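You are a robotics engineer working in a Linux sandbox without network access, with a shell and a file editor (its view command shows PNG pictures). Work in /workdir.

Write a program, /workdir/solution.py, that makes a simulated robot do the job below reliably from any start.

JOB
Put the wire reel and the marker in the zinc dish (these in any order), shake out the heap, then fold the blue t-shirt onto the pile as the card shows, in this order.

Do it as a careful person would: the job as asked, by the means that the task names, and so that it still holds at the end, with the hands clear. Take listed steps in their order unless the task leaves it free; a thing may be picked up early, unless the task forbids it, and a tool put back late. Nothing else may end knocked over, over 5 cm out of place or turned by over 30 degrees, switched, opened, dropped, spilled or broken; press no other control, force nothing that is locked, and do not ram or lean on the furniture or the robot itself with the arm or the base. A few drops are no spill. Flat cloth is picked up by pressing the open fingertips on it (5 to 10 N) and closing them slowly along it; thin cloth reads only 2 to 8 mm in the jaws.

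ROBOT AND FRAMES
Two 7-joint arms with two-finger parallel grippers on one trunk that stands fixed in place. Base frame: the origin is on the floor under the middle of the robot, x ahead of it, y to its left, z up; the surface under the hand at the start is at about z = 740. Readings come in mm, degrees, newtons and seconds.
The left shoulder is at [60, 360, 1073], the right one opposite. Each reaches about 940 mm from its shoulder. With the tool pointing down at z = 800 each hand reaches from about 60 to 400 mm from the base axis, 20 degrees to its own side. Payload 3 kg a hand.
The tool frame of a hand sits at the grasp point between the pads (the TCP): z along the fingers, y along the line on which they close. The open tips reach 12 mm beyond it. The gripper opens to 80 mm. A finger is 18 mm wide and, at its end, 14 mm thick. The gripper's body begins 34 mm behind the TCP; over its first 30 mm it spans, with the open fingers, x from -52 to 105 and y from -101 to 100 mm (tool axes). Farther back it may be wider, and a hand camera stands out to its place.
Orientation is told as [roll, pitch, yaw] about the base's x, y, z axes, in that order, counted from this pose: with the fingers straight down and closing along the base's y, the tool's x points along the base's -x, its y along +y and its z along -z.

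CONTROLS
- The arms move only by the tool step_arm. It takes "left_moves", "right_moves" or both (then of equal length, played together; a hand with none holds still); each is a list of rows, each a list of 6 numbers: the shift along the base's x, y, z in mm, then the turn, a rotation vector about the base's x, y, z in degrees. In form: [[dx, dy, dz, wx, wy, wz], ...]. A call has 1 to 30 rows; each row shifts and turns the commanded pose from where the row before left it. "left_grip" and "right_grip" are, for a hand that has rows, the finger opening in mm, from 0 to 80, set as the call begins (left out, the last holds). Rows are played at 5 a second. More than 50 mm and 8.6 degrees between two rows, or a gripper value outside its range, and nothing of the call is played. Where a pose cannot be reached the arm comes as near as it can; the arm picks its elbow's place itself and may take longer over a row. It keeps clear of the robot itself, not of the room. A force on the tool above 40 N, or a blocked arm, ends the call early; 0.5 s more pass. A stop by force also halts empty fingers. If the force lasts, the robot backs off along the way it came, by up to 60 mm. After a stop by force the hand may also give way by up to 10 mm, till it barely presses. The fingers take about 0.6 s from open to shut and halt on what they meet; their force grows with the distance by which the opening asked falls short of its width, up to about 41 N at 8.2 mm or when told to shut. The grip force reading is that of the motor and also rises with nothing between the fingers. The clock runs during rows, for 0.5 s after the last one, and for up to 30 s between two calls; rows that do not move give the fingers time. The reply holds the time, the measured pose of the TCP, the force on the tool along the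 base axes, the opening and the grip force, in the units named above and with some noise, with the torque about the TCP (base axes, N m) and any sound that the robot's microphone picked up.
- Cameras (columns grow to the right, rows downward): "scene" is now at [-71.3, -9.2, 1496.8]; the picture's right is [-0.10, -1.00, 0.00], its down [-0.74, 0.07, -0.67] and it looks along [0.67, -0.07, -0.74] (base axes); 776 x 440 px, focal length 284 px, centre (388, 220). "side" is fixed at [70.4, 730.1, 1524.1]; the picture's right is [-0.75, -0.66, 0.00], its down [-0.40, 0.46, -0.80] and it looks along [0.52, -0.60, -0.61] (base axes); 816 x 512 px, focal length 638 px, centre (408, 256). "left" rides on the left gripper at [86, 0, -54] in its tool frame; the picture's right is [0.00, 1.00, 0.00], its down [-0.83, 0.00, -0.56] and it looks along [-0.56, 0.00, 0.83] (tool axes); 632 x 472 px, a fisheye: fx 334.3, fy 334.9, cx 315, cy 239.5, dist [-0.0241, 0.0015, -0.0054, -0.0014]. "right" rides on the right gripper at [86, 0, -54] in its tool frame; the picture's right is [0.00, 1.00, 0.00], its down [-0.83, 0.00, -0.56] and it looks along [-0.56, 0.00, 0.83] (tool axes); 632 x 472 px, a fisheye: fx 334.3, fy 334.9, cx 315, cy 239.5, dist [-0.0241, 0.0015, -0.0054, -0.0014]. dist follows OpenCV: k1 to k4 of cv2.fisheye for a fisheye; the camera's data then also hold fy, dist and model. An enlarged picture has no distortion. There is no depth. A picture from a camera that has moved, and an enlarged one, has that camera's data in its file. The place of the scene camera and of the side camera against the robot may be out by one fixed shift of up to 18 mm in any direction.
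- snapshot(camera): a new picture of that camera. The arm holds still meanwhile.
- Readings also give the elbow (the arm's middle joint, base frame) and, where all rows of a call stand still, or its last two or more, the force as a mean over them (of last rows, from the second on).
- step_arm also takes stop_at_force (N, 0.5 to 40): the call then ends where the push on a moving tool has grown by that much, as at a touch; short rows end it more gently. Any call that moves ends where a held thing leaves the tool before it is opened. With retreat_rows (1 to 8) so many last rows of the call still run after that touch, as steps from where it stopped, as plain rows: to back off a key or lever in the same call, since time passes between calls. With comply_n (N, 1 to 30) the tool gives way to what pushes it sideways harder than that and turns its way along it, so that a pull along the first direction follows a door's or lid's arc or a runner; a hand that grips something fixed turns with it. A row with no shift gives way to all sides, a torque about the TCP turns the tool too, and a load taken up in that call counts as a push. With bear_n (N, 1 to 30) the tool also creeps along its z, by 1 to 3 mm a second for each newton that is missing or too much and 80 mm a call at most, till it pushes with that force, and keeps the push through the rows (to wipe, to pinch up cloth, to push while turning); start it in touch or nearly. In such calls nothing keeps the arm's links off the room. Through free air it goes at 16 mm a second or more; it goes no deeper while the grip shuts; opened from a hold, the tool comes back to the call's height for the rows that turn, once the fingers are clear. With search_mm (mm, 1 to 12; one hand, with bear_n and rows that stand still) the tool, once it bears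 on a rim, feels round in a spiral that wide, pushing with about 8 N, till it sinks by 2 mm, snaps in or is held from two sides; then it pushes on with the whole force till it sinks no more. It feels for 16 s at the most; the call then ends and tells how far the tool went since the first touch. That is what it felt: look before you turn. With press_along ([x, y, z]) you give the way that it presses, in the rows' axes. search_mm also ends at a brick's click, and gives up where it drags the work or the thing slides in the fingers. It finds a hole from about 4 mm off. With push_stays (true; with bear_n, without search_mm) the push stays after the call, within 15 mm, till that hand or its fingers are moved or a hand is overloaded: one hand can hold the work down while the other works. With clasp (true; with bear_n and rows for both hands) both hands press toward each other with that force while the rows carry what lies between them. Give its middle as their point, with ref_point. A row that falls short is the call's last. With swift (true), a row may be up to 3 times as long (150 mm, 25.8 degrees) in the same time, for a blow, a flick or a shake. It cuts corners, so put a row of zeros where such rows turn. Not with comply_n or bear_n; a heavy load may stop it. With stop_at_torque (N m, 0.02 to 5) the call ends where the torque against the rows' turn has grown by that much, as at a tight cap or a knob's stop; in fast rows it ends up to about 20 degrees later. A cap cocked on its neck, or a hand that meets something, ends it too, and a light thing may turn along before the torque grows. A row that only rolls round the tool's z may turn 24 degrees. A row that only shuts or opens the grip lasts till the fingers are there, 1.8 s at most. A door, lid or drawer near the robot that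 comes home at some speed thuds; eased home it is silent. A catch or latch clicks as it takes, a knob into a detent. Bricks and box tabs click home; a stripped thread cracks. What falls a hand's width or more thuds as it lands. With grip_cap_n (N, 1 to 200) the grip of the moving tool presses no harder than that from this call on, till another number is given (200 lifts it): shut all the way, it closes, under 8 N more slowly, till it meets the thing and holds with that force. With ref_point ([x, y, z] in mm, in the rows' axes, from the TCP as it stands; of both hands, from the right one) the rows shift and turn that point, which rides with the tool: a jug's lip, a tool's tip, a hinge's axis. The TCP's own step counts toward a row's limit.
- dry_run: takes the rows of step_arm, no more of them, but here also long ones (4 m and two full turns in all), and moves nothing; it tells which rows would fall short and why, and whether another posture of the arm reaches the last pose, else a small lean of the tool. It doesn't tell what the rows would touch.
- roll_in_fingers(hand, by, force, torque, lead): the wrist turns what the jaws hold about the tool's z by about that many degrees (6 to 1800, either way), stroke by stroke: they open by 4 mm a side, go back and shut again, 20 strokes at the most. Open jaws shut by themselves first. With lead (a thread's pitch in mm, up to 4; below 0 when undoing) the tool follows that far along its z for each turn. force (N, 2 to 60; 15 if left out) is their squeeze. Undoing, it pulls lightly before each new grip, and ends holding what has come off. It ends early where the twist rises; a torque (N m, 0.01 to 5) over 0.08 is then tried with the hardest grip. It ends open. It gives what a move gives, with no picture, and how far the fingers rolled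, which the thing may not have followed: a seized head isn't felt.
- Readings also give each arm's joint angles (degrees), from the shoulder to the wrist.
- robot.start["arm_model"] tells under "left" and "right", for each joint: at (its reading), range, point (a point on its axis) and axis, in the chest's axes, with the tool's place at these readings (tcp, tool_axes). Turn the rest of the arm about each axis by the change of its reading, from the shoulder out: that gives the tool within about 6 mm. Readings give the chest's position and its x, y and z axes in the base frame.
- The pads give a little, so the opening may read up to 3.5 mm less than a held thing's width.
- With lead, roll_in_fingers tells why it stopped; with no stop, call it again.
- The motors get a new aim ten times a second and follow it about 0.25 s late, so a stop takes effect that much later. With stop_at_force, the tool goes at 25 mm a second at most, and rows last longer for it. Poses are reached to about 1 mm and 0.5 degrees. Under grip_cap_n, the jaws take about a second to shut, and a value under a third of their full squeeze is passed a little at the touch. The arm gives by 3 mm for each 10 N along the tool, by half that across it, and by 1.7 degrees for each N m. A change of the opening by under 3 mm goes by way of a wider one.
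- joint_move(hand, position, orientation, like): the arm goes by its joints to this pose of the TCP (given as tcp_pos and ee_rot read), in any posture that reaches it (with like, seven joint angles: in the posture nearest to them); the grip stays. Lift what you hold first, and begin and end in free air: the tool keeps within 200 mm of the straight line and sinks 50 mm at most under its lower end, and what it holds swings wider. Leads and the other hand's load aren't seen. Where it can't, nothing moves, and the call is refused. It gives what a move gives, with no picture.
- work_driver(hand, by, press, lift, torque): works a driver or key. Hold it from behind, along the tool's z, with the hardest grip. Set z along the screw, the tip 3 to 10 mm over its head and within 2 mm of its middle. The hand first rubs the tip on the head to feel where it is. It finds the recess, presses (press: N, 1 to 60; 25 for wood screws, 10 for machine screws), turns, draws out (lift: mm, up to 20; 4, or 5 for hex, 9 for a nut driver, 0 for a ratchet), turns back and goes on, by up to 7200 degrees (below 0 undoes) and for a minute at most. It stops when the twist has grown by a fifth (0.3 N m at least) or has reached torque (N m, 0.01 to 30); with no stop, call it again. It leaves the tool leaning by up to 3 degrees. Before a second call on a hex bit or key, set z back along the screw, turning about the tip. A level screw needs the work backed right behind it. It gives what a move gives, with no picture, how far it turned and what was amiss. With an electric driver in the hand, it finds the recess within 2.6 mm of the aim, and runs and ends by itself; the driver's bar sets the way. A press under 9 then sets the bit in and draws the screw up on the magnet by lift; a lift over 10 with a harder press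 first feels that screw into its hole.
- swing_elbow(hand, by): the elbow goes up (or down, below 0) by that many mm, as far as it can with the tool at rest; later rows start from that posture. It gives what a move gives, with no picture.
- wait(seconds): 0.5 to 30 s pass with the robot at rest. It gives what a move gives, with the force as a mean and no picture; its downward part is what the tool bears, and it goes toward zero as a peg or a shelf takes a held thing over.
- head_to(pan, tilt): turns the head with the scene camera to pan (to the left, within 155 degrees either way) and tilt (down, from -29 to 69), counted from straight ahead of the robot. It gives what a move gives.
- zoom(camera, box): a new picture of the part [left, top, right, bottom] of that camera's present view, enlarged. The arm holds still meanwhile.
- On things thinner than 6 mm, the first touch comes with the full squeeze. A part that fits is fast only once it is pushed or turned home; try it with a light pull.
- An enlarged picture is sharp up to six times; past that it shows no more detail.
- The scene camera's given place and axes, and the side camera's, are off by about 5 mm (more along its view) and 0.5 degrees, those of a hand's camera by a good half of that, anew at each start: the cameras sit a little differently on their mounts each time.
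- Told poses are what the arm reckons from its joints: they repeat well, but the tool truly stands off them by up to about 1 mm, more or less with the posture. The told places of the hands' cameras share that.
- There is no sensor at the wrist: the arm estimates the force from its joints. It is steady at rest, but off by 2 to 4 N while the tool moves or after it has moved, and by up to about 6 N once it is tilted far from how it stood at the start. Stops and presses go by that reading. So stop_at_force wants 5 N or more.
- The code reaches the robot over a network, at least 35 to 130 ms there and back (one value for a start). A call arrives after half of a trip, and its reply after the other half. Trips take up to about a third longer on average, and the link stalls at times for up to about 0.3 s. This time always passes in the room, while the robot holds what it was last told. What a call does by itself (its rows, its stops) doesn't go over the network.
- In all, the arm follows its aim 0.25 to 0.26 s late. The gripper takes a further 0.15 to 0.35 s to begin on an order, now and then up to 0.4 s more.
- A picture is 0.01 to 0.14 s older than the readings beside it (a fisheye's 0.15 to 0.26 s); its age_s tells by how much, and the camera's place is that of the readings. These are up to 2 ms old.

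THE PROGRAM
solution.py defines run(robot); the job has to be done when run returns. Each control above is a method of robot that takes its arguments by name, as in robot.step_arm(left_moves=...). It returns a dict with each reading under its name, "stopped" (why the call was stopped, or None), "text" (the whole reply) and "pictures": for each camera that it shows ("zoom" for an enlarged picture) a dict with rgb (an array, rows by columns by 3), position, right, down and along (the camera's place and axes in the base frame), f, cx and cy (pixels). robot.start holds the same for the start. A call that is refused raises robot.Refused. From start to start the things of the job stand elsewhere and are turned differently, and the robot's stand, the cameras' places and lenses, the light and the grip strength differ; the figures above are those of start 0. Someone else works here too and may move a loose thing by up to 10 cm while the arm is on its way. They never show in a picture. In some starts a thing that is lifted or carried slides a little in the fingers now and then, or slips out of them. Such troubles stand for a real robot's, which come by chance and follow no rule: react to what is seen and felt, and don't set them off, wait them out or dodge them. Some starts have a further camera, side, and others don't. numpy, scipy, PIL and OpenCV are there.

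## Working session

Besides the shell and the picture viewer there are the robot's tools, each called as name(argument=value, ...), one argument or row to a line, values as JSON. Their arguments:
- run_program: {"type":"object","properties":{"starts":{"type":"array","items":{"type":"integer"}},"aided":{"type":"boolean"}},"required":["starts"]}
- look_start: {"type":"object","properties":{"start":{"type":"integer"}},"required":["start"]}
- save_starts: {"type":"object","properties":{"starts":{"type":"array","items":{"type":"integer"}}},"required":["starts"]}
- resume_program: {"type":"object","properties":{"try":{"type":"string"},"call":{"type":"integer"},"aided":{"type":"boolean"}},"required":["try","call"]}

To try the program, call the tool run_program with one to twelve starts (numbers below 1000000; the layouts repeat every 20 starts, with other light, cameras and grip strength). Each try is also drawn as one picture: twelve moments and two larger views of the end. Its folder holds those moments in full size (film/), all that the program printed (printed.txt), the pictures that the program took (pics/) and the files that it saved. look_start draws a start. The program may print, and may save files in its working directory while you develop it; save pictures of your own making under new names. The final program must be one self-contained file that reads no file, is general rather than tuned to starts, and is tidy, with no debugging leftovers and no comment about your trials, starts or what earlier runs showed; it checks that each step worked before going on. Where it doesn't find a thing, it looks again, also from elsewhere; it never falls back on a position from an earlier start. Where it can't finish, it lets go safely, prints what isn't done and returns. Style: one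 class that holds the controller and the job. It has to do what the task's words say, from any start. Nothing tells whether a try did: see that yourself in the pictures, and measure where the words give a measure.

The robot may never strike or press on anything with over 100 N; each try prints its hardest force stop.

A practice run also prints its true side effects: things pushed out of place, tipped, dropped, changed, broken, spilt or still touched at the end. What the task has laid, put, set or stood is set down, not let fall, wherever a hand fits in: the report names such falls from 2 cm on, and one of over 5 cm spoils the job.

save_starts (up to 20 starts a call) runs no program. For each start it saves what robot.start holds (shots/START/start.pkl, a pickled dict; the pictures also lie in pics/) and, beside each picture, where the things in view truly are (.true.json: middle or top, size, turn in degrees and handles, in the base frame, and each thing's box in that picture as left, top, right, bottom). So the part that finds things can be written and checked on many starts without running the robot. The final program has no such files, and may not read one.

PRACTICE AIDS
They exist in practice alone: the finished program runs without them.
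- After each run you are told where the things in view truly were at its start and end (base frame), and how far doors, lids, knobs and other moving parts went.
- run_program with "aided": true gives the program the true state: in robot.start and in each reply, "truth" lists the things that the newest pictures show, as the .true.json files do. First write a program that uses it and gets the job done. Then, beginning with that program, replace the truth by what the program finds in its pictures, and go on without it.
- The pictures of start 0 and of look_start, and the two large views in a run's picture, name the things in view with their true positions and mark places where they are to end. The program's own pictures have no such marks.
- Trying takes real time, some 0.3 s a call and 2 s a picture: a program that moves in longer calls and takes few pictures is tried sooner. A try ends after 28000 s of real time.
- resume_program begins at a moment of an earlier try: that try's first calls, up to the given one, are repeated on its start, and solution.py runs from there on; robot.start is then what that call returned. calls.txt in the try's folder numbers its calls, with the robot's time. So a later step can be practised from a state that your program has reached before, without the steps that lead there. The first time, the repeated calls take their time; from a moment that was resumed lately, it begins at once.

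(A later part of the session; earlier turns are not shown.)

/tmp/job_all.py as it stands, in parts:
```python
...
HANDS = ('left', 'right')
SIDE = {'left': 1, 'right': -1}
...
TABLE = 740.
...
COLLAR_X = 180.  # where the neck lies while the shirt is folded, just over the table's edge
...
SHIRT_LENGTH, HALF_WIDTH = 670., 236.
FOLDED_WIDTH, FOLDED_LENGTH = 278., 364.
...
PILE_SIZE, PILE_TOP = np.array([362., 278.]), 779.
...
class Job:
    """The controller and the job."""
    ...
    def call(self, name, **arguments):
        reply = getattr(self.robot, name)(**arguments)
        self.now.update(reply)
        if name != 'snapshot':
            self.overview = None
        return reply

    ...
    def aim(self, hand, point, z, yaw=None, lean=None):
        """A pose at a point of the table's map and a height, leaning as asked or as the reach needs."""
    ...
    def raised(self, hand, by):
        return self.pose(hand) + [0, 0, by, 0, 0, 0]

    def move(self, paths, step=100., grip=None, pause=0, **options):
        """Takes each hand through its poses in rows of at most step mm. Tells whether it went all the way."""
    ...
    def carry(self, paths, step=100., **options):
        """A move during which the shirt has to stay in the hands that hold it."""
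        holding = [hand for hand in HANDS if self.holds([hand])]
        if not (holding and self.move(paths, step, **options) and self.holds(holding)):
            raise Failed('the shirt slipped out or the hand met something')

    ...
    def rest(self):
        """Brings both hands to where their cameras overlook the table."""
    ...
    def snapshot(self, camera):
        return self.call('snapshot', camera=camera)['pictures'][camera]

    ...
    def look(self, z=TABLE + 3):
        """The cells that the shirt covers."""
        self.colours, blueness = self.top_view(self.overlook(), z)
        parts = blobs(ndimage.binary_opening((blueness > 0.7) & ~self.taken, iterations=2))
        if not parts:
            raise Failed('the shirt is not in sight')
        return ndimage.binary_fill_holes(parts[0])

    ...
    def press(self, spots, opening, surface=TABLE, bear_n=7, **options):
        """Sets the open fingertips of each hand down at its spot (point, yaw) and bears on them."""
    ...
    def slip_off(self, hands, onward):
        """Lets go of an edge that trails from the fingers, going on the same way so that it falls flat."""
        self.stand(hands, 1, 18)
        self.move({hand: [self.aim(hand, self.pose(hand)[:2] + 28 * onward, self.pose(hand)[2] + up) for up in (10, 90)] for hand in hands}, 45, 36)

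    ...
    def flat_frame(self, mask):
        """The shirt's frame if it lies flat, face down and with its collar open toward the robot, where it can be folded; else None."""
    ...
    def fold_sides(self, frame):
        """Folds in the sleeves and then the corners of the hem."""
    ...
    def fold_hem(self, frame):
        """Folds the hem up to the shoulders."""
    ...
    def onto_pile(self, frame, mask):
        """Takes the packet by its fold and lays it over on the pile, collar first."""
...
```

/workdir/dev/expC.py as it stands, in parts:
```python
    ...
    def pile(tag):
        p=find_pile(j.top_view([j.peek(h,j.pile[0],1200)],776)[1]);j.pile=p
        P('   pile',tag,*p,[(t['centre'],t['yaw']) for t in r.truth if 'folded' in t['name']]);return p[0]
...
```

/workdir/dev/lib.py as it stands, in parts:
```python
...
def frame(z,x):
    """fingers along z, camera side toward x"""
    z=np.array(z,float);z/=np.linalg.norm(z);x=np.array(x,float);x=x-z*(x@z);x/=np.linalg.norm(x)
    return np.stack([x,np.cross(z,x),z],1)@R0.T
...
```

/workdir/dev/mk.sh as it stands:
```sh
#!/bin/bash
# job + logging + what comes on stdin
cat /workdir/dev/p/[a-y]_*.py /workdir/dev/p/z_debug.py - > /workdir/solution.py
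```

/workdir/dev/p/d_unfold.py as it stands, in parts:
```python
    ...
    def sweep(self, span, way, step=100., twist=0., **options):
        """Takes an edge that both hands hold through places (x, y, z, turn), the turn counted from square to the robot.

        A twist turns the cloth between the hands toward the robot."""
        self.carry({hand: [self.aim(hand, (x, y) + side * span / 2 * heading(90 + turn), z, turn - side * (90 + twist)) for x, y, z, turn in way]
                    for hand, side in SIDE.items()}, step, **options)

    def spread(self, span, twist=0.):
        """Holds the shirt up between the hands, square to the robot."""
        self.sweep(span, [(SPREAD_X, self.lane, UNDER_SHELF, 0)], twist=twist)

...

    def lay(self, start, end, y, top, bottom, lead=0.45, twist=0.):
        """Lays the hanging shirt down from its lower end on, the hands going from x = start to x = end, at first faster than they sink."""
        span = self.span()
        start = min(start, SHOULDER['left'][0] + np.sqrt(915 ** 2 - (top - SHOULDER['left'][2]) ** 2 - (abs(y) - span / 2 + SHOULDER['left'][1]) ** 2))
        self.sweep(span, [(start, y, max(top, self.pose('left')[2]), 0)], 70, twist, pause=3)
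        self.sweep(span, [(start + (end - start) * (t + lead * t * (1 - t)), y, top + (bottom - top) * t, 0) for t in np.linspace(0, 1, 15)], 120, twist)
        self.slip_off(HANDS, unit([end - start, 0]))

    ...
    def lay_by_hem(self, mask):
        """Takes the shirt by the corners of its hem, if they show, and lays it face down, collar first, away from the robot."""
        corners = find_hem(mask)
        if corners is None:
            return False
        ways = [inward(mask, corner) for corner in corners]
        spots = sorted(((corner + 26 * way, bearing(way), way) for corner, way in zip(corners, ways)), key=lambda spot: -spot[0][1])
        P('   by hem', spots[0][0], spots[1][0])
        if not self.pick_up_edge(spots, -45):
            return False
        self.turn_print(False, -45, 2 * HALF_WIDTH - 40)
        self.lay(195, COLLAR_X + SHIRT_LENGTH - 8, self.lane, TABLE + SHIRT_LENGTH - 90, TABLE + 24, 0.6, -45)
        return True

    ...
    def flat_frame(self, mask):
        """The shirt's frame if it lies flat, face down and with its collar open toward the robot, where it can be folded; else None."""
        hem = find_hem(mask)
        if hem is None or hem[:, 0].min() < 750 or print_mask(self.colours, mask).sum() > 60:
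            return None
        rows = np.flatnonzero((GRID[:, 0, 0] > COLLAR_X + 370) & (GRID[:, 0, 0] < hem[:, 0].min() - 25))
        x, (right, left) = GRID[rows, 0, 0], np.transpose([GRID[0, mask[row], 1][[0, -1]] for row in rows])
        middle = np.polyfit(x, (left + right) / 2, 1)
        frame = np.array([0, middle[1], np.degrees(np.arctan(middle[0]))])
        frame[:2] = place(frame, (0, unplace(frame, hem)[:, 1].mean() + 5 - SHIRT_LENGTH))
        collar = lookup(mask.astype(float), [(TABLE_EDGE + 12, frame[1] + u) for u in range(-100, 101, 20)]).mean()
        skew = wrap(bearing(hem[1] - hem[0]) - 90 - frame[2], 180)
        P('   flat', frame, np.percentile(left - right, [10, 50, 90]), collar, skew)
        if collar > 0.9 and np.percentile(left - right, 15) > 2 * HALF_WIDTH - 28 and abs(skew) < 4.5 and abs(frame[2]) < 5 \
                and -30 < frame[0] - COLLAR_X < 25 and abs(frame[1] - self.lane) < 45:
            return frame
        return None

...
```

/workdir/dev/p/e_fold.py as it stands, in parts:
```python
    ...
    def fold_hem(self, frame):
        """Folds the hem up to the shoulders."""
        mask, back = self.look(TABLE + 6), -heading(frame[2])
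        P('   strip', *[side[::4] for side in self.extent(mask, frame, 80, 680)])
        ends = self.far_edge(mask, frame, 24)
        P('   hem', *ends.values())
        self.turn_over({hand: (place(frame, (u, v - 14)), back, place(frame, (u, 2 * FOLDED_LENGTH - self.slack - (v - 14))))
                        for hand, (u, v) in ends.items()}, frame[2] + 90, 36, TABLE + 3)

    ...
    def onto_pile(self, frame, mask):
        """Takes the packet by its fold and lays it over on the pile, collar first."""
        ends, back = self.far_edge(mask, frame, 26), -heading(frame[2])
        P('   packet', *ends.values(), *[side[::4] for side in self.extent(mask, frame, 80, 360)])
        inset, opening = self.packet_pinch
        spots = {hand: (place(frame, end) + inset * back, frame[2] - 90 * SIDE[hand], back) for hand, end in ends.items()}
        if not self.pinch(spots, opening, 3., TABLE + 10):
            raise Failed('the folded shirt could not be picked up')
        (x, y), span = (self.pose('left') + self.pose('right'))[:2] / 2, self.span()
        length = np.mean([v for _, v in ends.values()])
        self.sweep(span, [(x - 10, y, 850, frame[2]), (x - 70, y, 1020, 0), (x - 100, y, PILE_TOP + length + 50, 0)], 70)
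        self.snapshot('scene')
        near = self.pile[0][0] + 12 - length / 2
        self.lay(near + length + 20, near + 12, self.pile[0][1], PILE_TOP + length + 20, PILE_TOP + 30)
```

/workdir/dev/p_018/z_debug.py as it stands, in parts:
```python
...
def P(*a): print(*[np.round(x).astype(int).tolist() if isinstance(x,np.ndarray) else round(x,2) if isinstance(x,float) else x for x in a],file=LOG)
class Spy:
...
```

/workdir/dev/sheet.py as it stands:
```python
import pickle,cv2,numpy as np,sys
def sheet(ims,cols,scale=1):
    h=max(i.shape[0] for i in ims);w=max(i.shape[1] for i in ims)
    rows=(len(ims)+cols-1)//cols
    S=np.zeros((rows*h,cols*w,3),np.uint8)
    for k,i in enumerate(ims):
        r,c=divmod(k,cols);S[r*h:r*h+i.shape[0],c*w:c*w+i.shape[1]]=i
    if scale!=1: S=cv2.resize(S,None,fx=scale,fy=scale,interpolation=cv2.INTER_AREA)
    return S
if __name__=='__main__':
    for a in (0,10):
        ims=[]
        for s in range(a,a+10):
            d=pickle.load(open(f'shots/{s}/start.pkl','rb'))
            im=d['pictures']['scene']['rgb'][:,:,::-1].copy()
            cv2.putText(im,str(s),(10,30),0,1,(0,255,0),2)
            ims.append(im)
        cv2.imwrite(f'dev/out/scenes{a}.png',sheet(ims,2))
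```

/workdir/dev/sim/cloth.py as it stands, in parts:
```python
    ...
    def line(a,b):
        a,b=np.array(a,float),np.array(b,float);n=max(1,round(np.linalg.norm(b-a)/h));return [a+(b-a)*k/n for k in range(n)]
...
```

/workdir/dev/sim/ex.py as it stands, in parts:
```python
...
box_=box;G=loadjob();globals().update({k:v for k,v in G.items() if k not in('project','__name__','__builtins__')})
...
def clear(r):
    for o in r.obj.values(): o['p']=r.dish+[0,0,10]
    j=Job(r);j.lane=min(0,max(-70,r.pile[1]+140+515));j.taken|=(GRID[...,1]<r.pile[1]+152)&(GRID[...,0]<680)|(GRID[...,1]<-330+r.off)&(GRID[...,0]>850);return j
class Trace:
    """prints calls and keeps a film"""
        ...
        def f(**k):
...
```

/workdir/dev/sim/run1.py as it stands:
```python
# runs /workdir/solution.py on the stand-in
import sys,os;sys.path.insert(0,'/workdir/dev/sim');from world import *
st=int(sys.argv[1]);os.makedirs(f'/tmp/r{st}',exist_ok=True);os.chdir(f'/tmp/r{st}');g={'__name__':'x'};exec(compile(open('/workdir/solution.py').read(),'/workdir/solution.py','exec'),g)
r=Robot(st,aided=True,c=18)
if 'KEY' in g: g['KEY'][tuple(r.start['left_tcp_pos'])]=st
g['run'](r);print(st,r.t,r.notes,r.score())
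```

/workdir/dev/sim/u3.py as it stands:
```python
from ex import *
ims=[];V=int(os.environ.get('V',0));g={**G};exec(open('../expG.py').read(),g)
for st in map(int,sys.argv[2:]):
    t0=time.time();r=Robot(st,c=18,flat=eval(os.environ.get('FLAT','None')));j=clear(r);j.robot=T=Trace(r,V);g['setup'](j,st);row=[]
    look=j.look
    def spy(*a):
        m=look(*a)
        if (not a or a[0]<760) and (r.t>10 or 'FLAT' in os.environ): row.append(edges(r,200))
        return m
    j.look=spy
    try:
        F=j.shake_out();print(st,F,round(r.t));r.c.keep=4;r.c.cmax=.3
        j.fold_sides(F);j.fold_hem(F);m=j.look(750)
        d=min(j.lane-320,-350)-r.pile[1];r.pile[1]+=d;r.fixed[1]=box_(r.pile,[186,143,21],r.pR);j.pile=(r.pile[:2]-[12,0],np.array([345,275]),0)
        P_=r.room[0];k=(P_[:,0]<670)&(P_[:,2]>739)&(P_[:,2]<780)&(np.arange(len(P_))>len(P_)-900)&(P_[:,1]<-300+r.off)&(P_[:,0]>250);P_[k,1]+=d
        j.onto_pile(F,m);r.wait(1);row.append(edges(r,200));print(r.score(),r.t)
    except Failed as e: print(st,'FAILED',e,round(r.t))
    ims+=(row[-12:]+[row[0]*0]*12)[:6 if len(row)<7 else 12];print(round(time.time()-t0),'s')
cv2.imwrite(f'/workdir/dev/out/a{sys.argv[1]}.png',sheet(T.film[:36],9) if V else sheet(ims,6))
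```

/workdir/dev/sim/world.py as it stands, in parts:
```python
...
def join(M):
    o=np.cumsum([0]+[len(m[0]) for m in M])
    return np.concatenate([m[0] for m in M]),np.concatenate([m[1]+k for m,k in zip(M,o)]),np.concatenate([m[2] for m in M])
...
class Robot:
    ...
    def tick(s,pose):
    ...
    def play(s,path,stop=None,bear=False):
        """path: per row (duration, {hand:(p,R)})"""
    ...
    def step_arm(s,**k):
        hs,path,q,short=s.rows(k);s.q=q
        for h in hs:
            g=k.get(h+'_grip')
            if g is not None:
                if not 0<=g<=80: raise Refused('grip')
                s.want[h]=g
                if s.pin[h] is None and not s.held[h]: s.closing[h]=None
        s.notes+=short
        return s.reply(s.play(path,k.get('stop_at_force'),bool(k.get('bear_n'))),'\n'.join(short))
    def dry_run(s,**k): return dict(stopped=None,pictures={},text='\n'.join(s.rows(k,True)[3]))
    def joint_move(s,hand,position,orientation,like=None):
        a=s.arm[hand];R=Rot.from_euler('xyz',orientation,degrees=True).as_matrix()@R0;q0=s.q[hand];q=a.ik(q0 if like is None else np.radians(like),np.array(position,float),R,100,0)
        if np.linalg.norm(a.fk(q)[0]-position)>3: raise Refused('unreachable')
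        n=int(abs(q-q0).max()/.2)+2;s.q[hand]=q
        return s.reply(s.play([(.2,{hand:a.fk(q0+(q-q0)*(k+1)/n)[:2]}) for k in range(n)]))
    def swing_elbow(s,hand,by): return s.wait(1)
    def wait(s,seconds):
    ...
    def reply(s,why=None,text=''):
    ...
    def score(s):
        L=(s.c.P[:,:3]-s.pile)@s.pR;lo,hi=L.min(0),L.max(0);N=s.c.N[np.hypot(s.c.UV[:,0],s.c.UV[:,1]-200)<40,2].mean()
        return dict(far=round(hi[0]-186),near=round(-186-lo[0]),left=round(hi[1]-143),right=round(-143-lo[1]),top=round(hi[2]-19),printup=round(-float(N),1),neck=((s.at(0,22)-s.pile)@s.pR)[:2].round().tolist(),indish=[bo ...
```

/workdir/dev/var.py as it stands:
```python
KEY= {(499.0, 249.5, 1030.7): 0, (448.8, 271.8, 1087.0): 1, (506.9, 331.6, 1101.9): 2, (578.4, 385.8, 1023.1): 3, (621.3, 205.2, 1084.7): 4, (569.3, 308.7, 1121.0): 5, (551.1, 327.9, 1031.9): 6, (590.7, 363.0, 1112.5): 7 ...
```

View /workdir/dev/out/a.png

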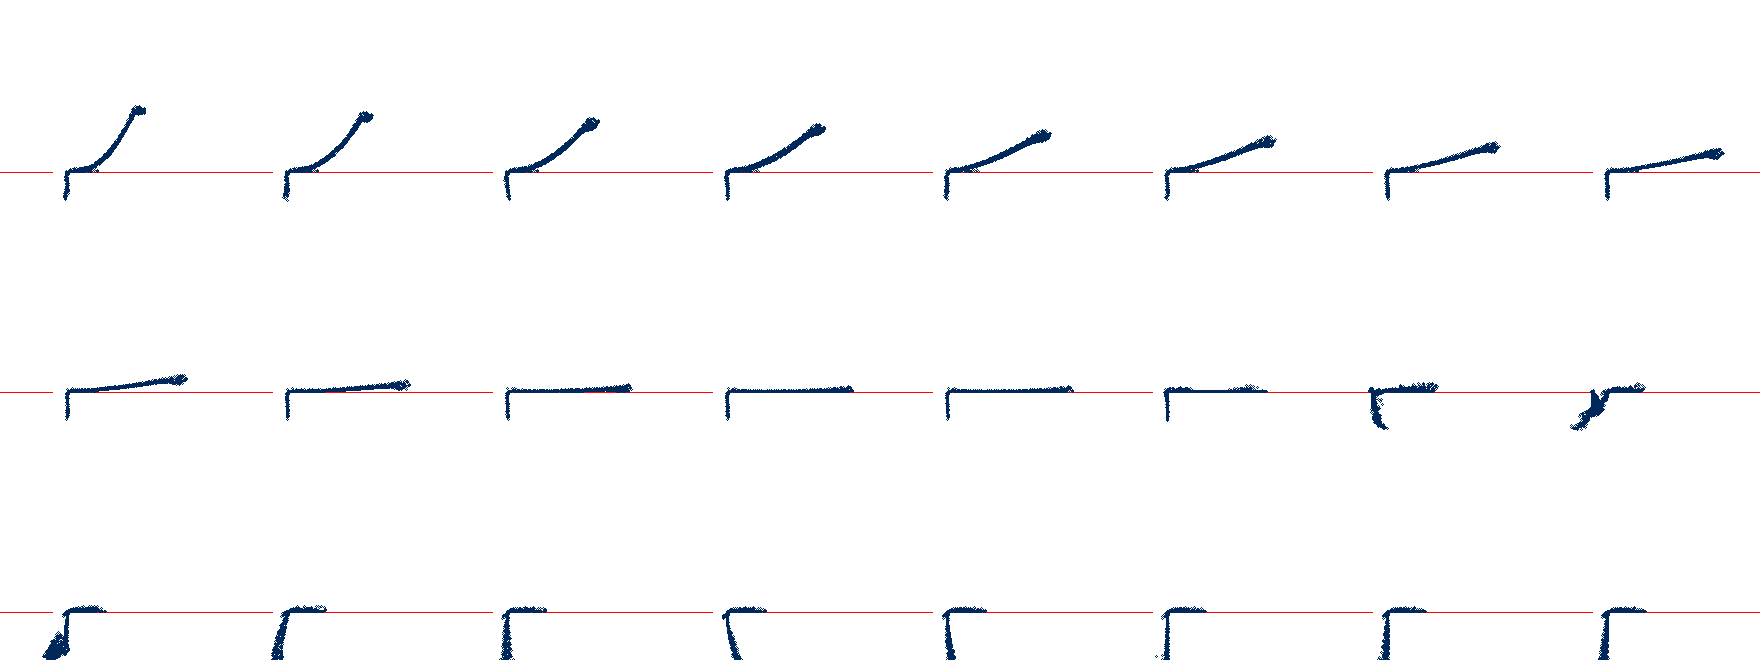

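```bash
cd /workdir/dev; python3 - <<'E'
s=open('p/d_unfold.py').read()
s=s.replace("def lay(self, start, end, y, top, bottom, lead=0.45, twist=0.):","def lay(self, start, end, y, top, bottom, curve=1.35, twist=0.):")
s=s.replace("[(start + (end - start) * (t + lead * t * (1 - t)), y, top + (bottom - top) * t, 0) for t in np.linspace(0, 1, 15)]","[(start + (end - start) * t, y, top + (bottom - top) * t ** curve, 0) for t in np.linspace(0, 1, 15)]")
s=s.replace("self.lay(195, COLLAR_X + SHIRT_LENGTH - 8, self.lane, TABLE + SHIRT_LENGTH - 90, TABLE + 24, 0.6, -45)","self.lay(205, COLLAR_X + SHIRT_LENGTH - 28, self.lane, TABLE + SHIRT_LENGTH - 72, TABLE + 24, 1.8, -45)")
open('p/d_unfold.py','w').write(s)
s=open('sim/world.py').read()
s=s.replace("""        s.notes+=short
        return s.reply(s.play(path,k.get('stop_at_force'),bool(k.get('bear_n'))),'\\n'.join(short))""","""        s.notes+=short
        for h in hs:
            if s.w[h]>60: s.pin[h]=None
        o=s.reply(s.play(path,k.get('stop_at_force'),bool(k.get('bear_n'))),'\\n'.join(short))
        if k.get('push_stays'):
            h=hs[0];L=(s.c.P[:,:3].astype(float)-s.p[h])@s.R[h];i=np.nonzero((abs(L[:,0])<14)&(abs(abs(L[:,1])-s.w[h]/2-5)<12))[0]
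            if len(i): s.pin[h]=(i,L[i],L[i],s.t)
        return o""")
open('sim/world.py','w').write(s)
E
sed -i 's/j.holding=\[.*/j.holding=[(200,25,0),(215,25,10),(200,25,20)][k%3]/' expG.py
cd sim; export OMP_NUM_THREADS=1; (FLAT="(560,0,20,1)" python3 u3.py 1 1 3 > /tmp/o1 2>&1 & FLAT="(560,0,10,-1)" python3 u3.py 2 2 0 > /tmp/o2 2>&1; wait); grep -hv 'sag\|lowest\|collar' /tmp/o1 /tmp/o2 | cut -c1-170 | head -120; cd ..; python3 -c "
import cv2,numpy as np
cv2.imwrite('out/a.png',np.vstack([cv2.imread('out/a1.png'),cv2.imread('out/a2.png')]))"
```

```text
VAR 20 (215, 25, 10) False 0 16 36 40 0 1 (10, 50)
   fits 320575 711
   hangs 424.0 305370 458
   fits 288756 0
   flat [164, -12, 0] [470, 472, 472] 0.6 -0.3
   by hem [811, 202] [810, -225]
   hangs 420.6 326079 0
   fits 283188 0
   flat [159, -7, 1] [462, 465, 468] 1.0 0.4
1 [158.51682418  -7.24002577   0.69499217] 48
   sleeve left [299, 266]
   pulled [313, 237] [-0.7, -4.7, -0.8] 3.4
   sleeve right [-300, 266]
   pulled [-314, 236] [-0.7, 6.1, -1.1] 3.3
   fold left 295.5 233.9
   fold right -287.2 238.6
   corner left [163, 649]
   corner right [-156, 646]
   strip [0, -140, -138, -140, -138, -136, -134, -138, -136, -134, -134, -134, -132, -130, -130] [0, 132, 134, 132, 134, 134, 136, 136, 136, 136, 136, 136, 138, 138, 138]
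   hem [116, 656] [-110, 653]
   packet [114, 333] [-112, 328] [0, -140, -140, -140, -140, -136, -136] [0, 154, 150, 148, 142, 136, 134]
{'far': -68, 'near': 48, 'left': 21, 'right': 19, 'top': 23, 'printup': 1.0, 'neck': [91.0, -28.0], 'indish': [True, True]} 155.59680000000782
21 s
VAR 20 (200, 25, 0) True 0 16 36 0 18 1 (28, 40)
   fits 328650 692
   hangs 394.1 308664 482
   fits 294106 0
   flat [179, 1, 1] [478, 478, 480] 1.0 -0.3
   by hem [822, 230] [828, -206]
   hangs 429.5 343683 0
   fits 282719 0
   flat [148, -21, 1] [470, 472, 475] 1.0 0.5
   by hem [787, 211] [801, -221]
   hangs 425.4 339750 0
   fits 290131 0
   flat [148, 17, -2] [472, 475, 478] 1.0 -1.2
   by hem [807, 215] [783, -219]
   hangs 428.8 344043 0
   fits 284200 0
   flat [146, -30, 3] [472, 472, 475] 1.0 -0.2
   diagonal 730.3 217629
   fits 229838 384
   hangs 394.0 298746 453
   fits 286338 0
   flat [178, -1, -1] [480, 480, 482] 0.0 -0.4
   by hem [829, 208] [818, -225]
   hangs 426.6 335016 0
   fits 280044 0
   flat [149, -31, 3] [472, 472, 478] 1.0 -0.1
   by hem [785, 212] [804, -215]
   hangs 421.6 343665 0
   fits 289844 0
   flat [154, -8, 1] [470, 475, 476] 1.0 -0.6
3 [153.51735696  -8.21822671   0.98287749] 190
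   sleeve left [307, 267]
   pulled [321, 234] [0.3, -6.7, 0.8] 3.4
   sleeve right [-303, 255]
   pulled [-324, 223] [-0.1, 6.0, 0.5] 3.2
   fold left 305.4 239.4
   fold right -307.1 213.7
   corner left [167, 648]
   corner right [-149, 653]
   strip [0, -134, -134, -136, -136, -134, -136, -138, -136, -138, -138, -138, -136, -138, -138] [0, 128, 128, 130, 130, 130, 136, 138, 140, 138, 138, 140, 142, 144, 148]
   hem [120, 664] [-114, 655]
   packet [123, 333] [-110, 335] [0, -140, -138, -138, -136, -134, -136] [0, 160, 160, 156, 150, 148, 140]
{'far': -75, 'near': 50, 'left': 64, 'right': 19, 'top': 26, 'printup': 1.0, 'neck': [90.0, 14.0], 'indish': [True, True]} 298.79040000009803
39 s
VAR 28 (200, 25, 20) False 90 24 32 0 0 0 (28, 40)
   fits 327762 0
   hangs 394.1 301941 0
   swap 394.1 40 [335, 47] [697, 30]
   hangs 357.0 250560 370
   fits 267875 0
   flat [122, 22, -5] [470, 472, 478] 1.0 -1.3
   by hem [791, 184] [745, -250]
   hangs 430.4 335232 0
   fits 291900 0
   flat [159, -1, 0] [470, 470, 478] 1.0 -0.1
2 [ 1.59139949e+02 -1.16681594e+00  1.21181987e-01] 66
   sleeve left [292, 204]
   pulled [292, 203] [0.4, -5.3, -0.5] 3.7
   sleeve right [-305, 264]
   pulled [-310, 242] [0.1, 4.6, -2.4] 3.1
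   fold left 280.2 228.2
   fold right -294.7 233.1
   corner left [218, 604]
   corner right [-151, 654]
   strip [0, -134, -134, -138, -134, -132, -132, -134, -134, -136, -136, -138, -138, -138, -140] [0, 142, 142, 144, 144, 144, 140, 140, 140, 138, 136, 136, 132, 130, 128]
   hem [109, 664] [-117, 653]
   packet [116, 329] [-114, 328] [0, -154, -152, -150, -142, -140, -138] [0, 148, 148, 146, 144, 140, 144]
{'far': -79, 'near': 26, 'left': 14, 'right': 15, 'top': 40, 'printup': 1.0, 'neck': [82.0, 17.0], 'indish': [True, True]} 169.80480000001677
24 s
VAR 28 (200, 25, 0) False 90 10 32 0 0 0 (10, 50)
   fits 320212 0
   hangs 394.1 273456 0
   swap 394.1 35.5 [347, 26] [689, 45]
   hangs 336.9 250065 448
   fits 259019 0
   flat [150, 12, -3] [470, 472, 475] 0.0 -0.7
   by hem [810, 190] [782, -242]
   hangs 426.5 296847 0
   fits 283019 0
   flat [152, -30, 2] [470, 472, 475] 1.0 1.7
0 [152.16363454 -29.95250093   2.43414161] 66
   sleeve left [358, 201]
   sleeve right [-205, 132]
   pulled [-214, 144] [-0.5, 5.1, -0.0] 3.9
   fold left 338.5 182.7
   fold right -225.8 307.1
   corner left [175, 662]
   corner right [-236, 637]
   strip [0, -164, -160, -156, -154, -154, -154, -154, -152, -150, -148, -148, -146, -146, -144] [0, 142, 144, 144, 146, 146, 146, 148, 148, 148, 144, 140, 140, 140, 138]
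   hem [116, 665] [-122, 671]
   packet [122, 338] [-128, 338] [0, -164, -158, -156, -156, -152, -152] [0, 156, 154, 152, 152, 148, 146]
{'far': -73, 'near': 43, 'left': 32, 'right': 21, 'top': 25, 'printup': 1.0, 'neck': [91.0, 10.0], 'indish': [True, True]} 157.99680000000933
22 s
```

View /workdir/dev/out/a.png

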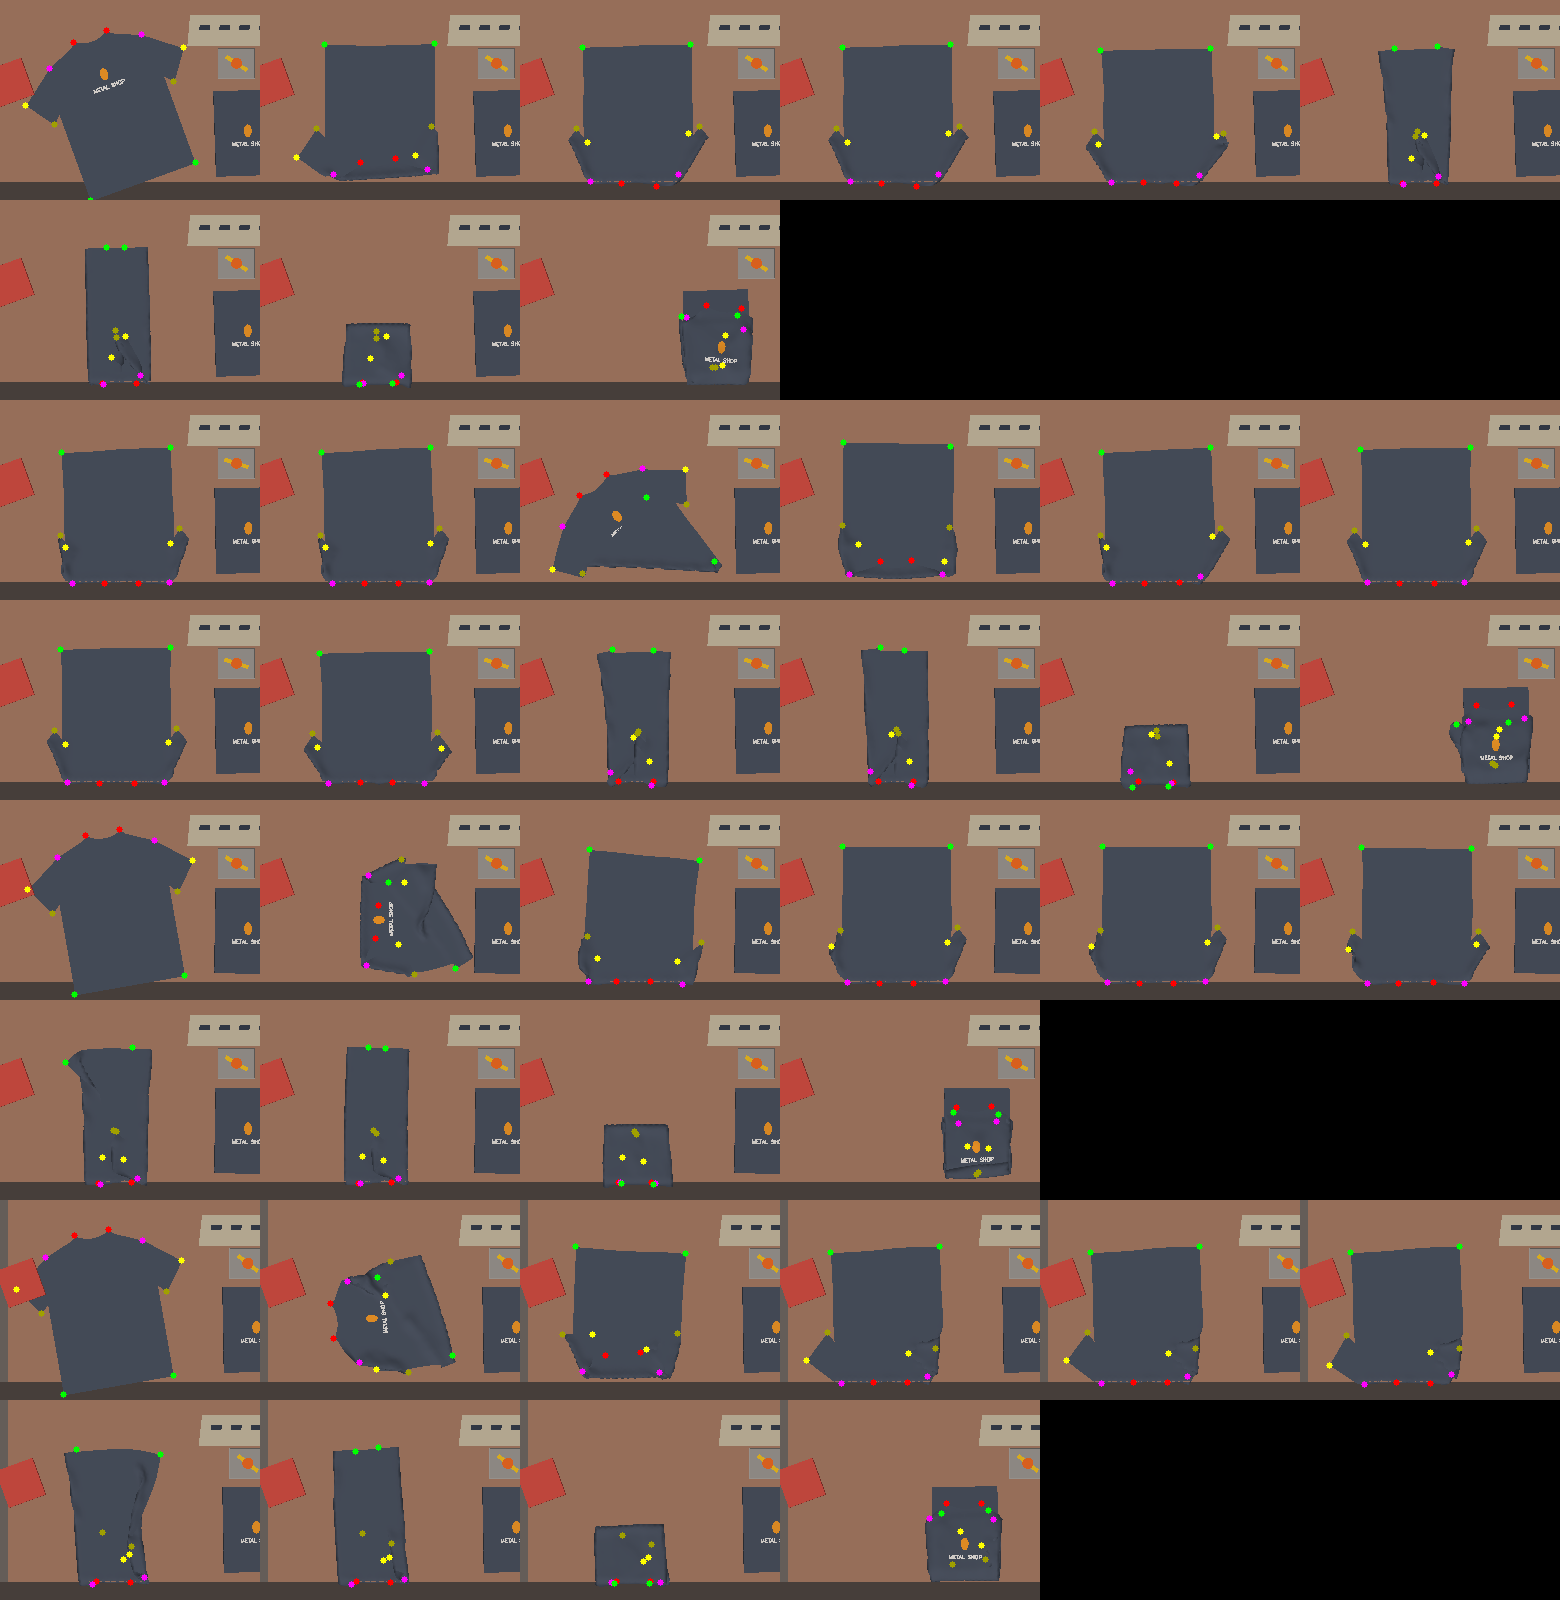

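```bash
cd /workdir/dev/sim; export OMP_NUM_THREADS=1; cat > h2.py <<'E'
from ex import *
g={**G};exec(open('../expG.py').read(),g)
r=Robot(1,c=18,flat=(520,0,180,-1));j=clear(r);j.robot=T=Trace(r,0);g['setup'](j,1);j.call('head_to',pan=0,tilt=25)
F=j.flat_frame(j.look());r.c.keep=4;r.c.cmax=.3;j.fold_sides(F)
ims=[];tick=r.tick;n=[0];on=[0]
def spy(p):
    tick(p);n[0]+=1
    if on[0] and n[0]%on[0]==0 and r.awake>0:
            im=np.full((170,220,3),255,np.uint8);P=r.c.P;f=lambda x,z:(int((x-130)/3.4),int((1230-z)/3.4));cv2.line(im,f(240,740),f(900,740),(0,0,255));cv2.line(im,f(r.pile[0]-186,779),f(r.pile[0]+186,779),(0,160,0))
            for p in P[::1]: cv2.circle(im,f(p[0],p[2]),0,(90,40,0))
            cv2.circle(im,f(*r.p['right'][[0,2]]),3,(0,0,255));ims.append(im)
r.tick=spy;on[0]=16
j.fold_hem(F);m=j.look(750);ims=ims[:16]
d=min(j.lane-320,-350)-r.pile[1];r.pile[1]+=d;r.fixed[1]=box_(r.pile,[186,143,21],r.pR);j.pile=(r.pile[:2]-[12,0],np.array([345,275]),0)
T.v=1;on[0]=20;j.onto_pile(F,m);print(r.pile,r.score())
cv2.imwrite('/workdir/dev/out/a.png',sheet(ims[:48],8))
E
python3 h2.py | cut -c1-170
```

```text
VAR 20 (215, 25, 10) False 0 16 36 40 0 1 (10, 50)
   flat [178, 2, 0] [475, 478, 480] 1.0 -0.6
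   sleeve left [357, 187]
   sleeve right [-358, 181]
   fold left 342.4 193.6
   fold right -342.0 184.0
   corner left [146, 661]
   corner right [-158, 657]
   strip [-124, -124, -124, -124, -130, -132, -132, -134, -132, -132, -132, -132, -132, -132, -130] [118, 124, 124, 124, 128, 134, 136, 136, 136, 136, 136, 136, 132, 136,
   hem [115, 664] [-111, 659]
   packet [112, 332] [-114, 324] [-150, -150, -148, -144, -142, -138, -132] [146, 146, 144, 144, 140, 136, 136]
#49 66 press<pinch l:500,115,900 r:493,-111,900
#50 67 press<pinch l:500,115,768 r:493,-111,768
#51 69 press<pinch l:500,115,761 r:493,-111,760
#52 69 pinch<onto_pile l:500,115,765 [-147,348] r:493,-111,764 [145,347]
#53 72 sweep<onto_pile l:396,115,1157 [-147,348] r:396,-111,1157 [145,347]
#55 74 sweep<lay l:641,-237,1157 [-147,348] r:641,-463,1157 [145,347]
#56 78 sweep<lay l:305,-237,809 [-147,348] r:305,-463,809 [145,347]
#57 79 slip_off<lay l:305,-237,809 r:305,-463,809
#58 80 slip_off<lay l:277,-237,899 r:277,-463,899
[ 457.09160649 -350.          760.        ] {'far': -75, 'near': 47, 'left': 32, 'right': 22, 'top': 18, 'printup': 1.0, 'neck': [87.0, 4.0], 'indish': [True, True]}
```

View /workdir/dev/out/a.png

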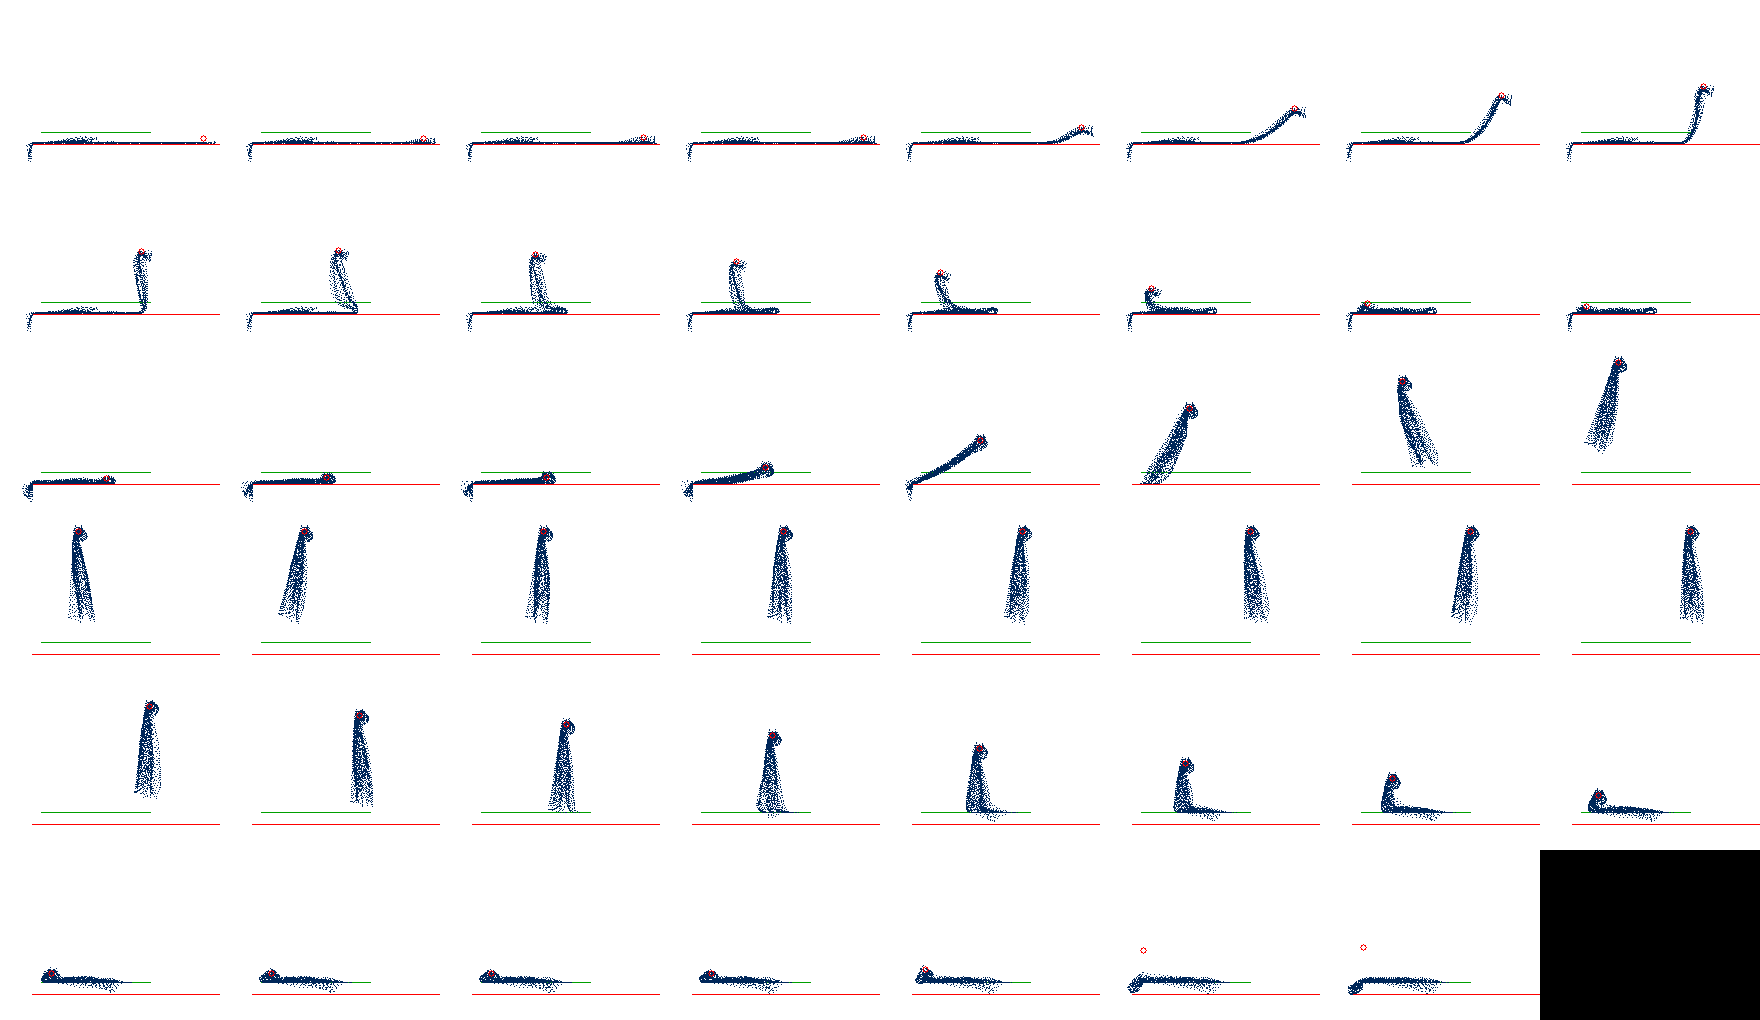

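```bash
cd /workdir/dev; python3 - <<'E'
s=open('p/e_fold.py').read()
s=s.replace("(x - 100, y, PILE_TOP + length + 50, 0)], 70)","(x - 100, y, PILE_TOP + length + 35, 0)], 70)")
s=s.replace("self.lay(near + length + 20, near + 12, self.pile[0][1], PILE_TOP + length + 20, PILE_TOP + 30)","self.lay(near + length + 15, near + 28, self.pile[0][1], PILE_TOP + length - 20, PILE_TOP + 32, 1.2)")
s=s.replace("2 * FOLDED_LENGTH - self.slack - (v - 14)","2 * FOLDED_LENGTH + 45 - (v - 14)")
s=s.replace("near = self.pile[0][0] + 12 - length / 2","near = self.pile[0][0] + 12 - length / 2\n        P('   near', near, length)")
open('p/e_fold.py','w').write(s)
s=open('p/d_unfold.py').read()
s=s.replace("COLLAR_X + SHIRT_LENGTH - 28, self.lane","COLLAR_X + SHIRT_LENGTH - 16, self.lane").replace("-30 < frame[0] - COLLAR_X < 25","-40 < frame[0] - COLLAR_X < 25")
open('p/d_unfold.py','w').write(s)
E
cat > expH.py <<'E'
def run(robot):
    r=Spy(robot);j=Job(r);r.cap=500;j.lane=-70.*(KEY[tuple(robot.start['left_tcp_pos'])]==4)
    j.carry=lambda paths,step=100.,**o:P('   ok',j.move(paths,step,**o));L=j.lane
    j.rest();j.spread(430,-45);j.snapshot('scene')
    j.lay(205, COLLAR_X + SHIRT_LENGTH - 16, L, TABLE + SHIRT_LENGTH - 72, TABLE + 24, 1.8, -45);j.rest()
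    j.press({h:(np.array([836,L+113*SIDE[h]]),0) for h in HANDS},36,TABLE+3)
    for x,z in((800,900),(560,1000),(330,950),(295,800)): j.carry({h:[j.aim(h,(x,L+113*SIDE[h]),z)] for h in HANDS},70)
    j.slip_off(HANDS,np.array([-1.,0]));j.rest()
    j.press({'left':(np.array([835,L+218]),-45)},36);j.move({'left':[j.aim('left',(835,L+218),880),j.aim('left',(835,L+85),880),j.aim('left',(835,L+85),766)]},70);j.slip_off(['left'],np.array([0,-1.]));j.rest()
    j.press({'right':(np.array([835,L-218]),45)},36);j.move({'right':[j.aim('right',(835,L-218),880),j.aim('right',(835,L-85),880),j.aim('right',(835,L-85),766)]},70);j.slip_off(['right'],np.array([0,1.]));j.rest()
    j.press({'left':(np.array([300,L+330]),-30)},36);j.move({'left':[j.raised('left',200)]});j.rest()
    j.sweep(228,[(440,L,1180,0)]);j.lay(660,312,min(L-320,-350),1125,930,1.2);j.rest()
E
(cat var.py; echo; cat expH.py) | ./mk.sh; cd sim; python3 run1.py 1 | tail -3
```

```text
1 68.19839999999702 [] {'far': -20, 'near': -131, 'left': 483, 'right': -551, 'top': 103, 'printup': -0.3, 'neck': [108.0, 457.0], 'indish': [False, False]}
```

run_program(
  starts=[1,4],
  aided=true,
)

```text
start 1: the program ran to its end; ended at 84 s after 45 calls; force stops 0; side effects: none; picture: runs/021_start1/film.png
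truly, at the start (base frame, mm): wire reel middle [412.0, 139.0, 754.0], turned 101.0 degrees; odds dish top [763.0, -525.0, 744.0], turned -90.0 degrees; marker middle [460.0, -288.0, 749.0], turned 57.0 degrees; blue t-shirt middle [496.0, -53.0, 784.0], its own corners (two of the hem, then the upper outer ends) [[503.0, -147.0, 743.0], [477.0, -43.0, 742.0], [621.0, -134.0, 752.0], [436.0, -122.0, 741.0]], the middle of its top edge [527.0, 56.0, 744.0], 12% lying open; red towel middle [677.0, 470.0, 760.0], its own corners [[639.0, 465.0, 741.0], [599.0, 400.0, 762.0], [626.0, 426.0, 772.0], [707.0, 592.0, 741.0]], 25% lying open
truly, at the end (base frame, mm): wire reel middle [412.0, 139.0, 754.0], turned 101.0 degrees; odds dish top [763.0, -525.0, 744.0], turned -90.0 degrees; marker middle [460.0, -288.0, 749.0], turned 57.0 degrees; blue t-shirt middle [496.0, -53.0, 784.0], its own corners (two of the hem, then the upper outer ends) [[503.0, -147.0, 743.0], [477.0, -43.0, 742.0], [621.0, -134.0, 752.0], [436.0, -122.0, 741.0]], the middle of its top edge [527.0, 56.0, 744.0], 12% lying open

start 4: the program ran to its end; ended at 89 s after 47 calls; force stops 2, the hardest at 40 N; side effects: none; picture: runs/021_start4/film.png
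truly, at the start (base frame, mm): wire reel middle [457.0, -33.0, 754.0], turned 98.0 degrees; odds dish top [763.0, -725.0, 744.0], turned -90.0 degrees; marker middle [430.0, -502.0, 749.0], turned 76.0 degrees; blue t-shirt middle [496.0, -253.0, 784.0], its own corners (two of the hem, then the upper outer ends) [[503.0, -347.0, 743.0], [477.0, -243.0, 742.0], [621.0, -334.0, 752.0], [436.0, -322.0, 741.0]], the middle of its top edge [527.0, -144.0, 744.0], 12% lying open; red towel middle [677.0, 270.0, 760.0], its own corners [[639.0, 265.0, 741.0], [599.0, 200.0, 762.0], [626.0, 226.0, 772.0], [707.0, 392.0, 741.0]], 25% lying open; bent rod middle [625.0, 432.0, 762.0], turned -88.0 degrees; clamp strap middle [503.0, 439.0, 756.0], turned 2.0 degrees; bent rod middle [625.0, 514.0, 762.0], turned -92.0 degrees; wing nut middle [426.0, 439.0, 759.0], turned -50.0 degrees
truly, at the end (base frame, mm): wire reel middle [457.0, -33.0, 754.0], turned 98.0 degrees; odds dish top [763.0, -725.0, 744.0], turned -90.0 degrees; marker middle [430.0, -502.0, 749.0], turned 76.0 degrees; blue t-shirt middle [496.0, -253.0, 784.0], its own corners (two of the hem, then the upper outer ends) [[503.0, -347.0, 743.0], [477.0, -243.0, 742.0], [621.0, -334.0, 752.0], [436.0, -322.0, 741.0]], the middle of its top edge [527.0, -144.0, 744.0], 12% lying open
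```

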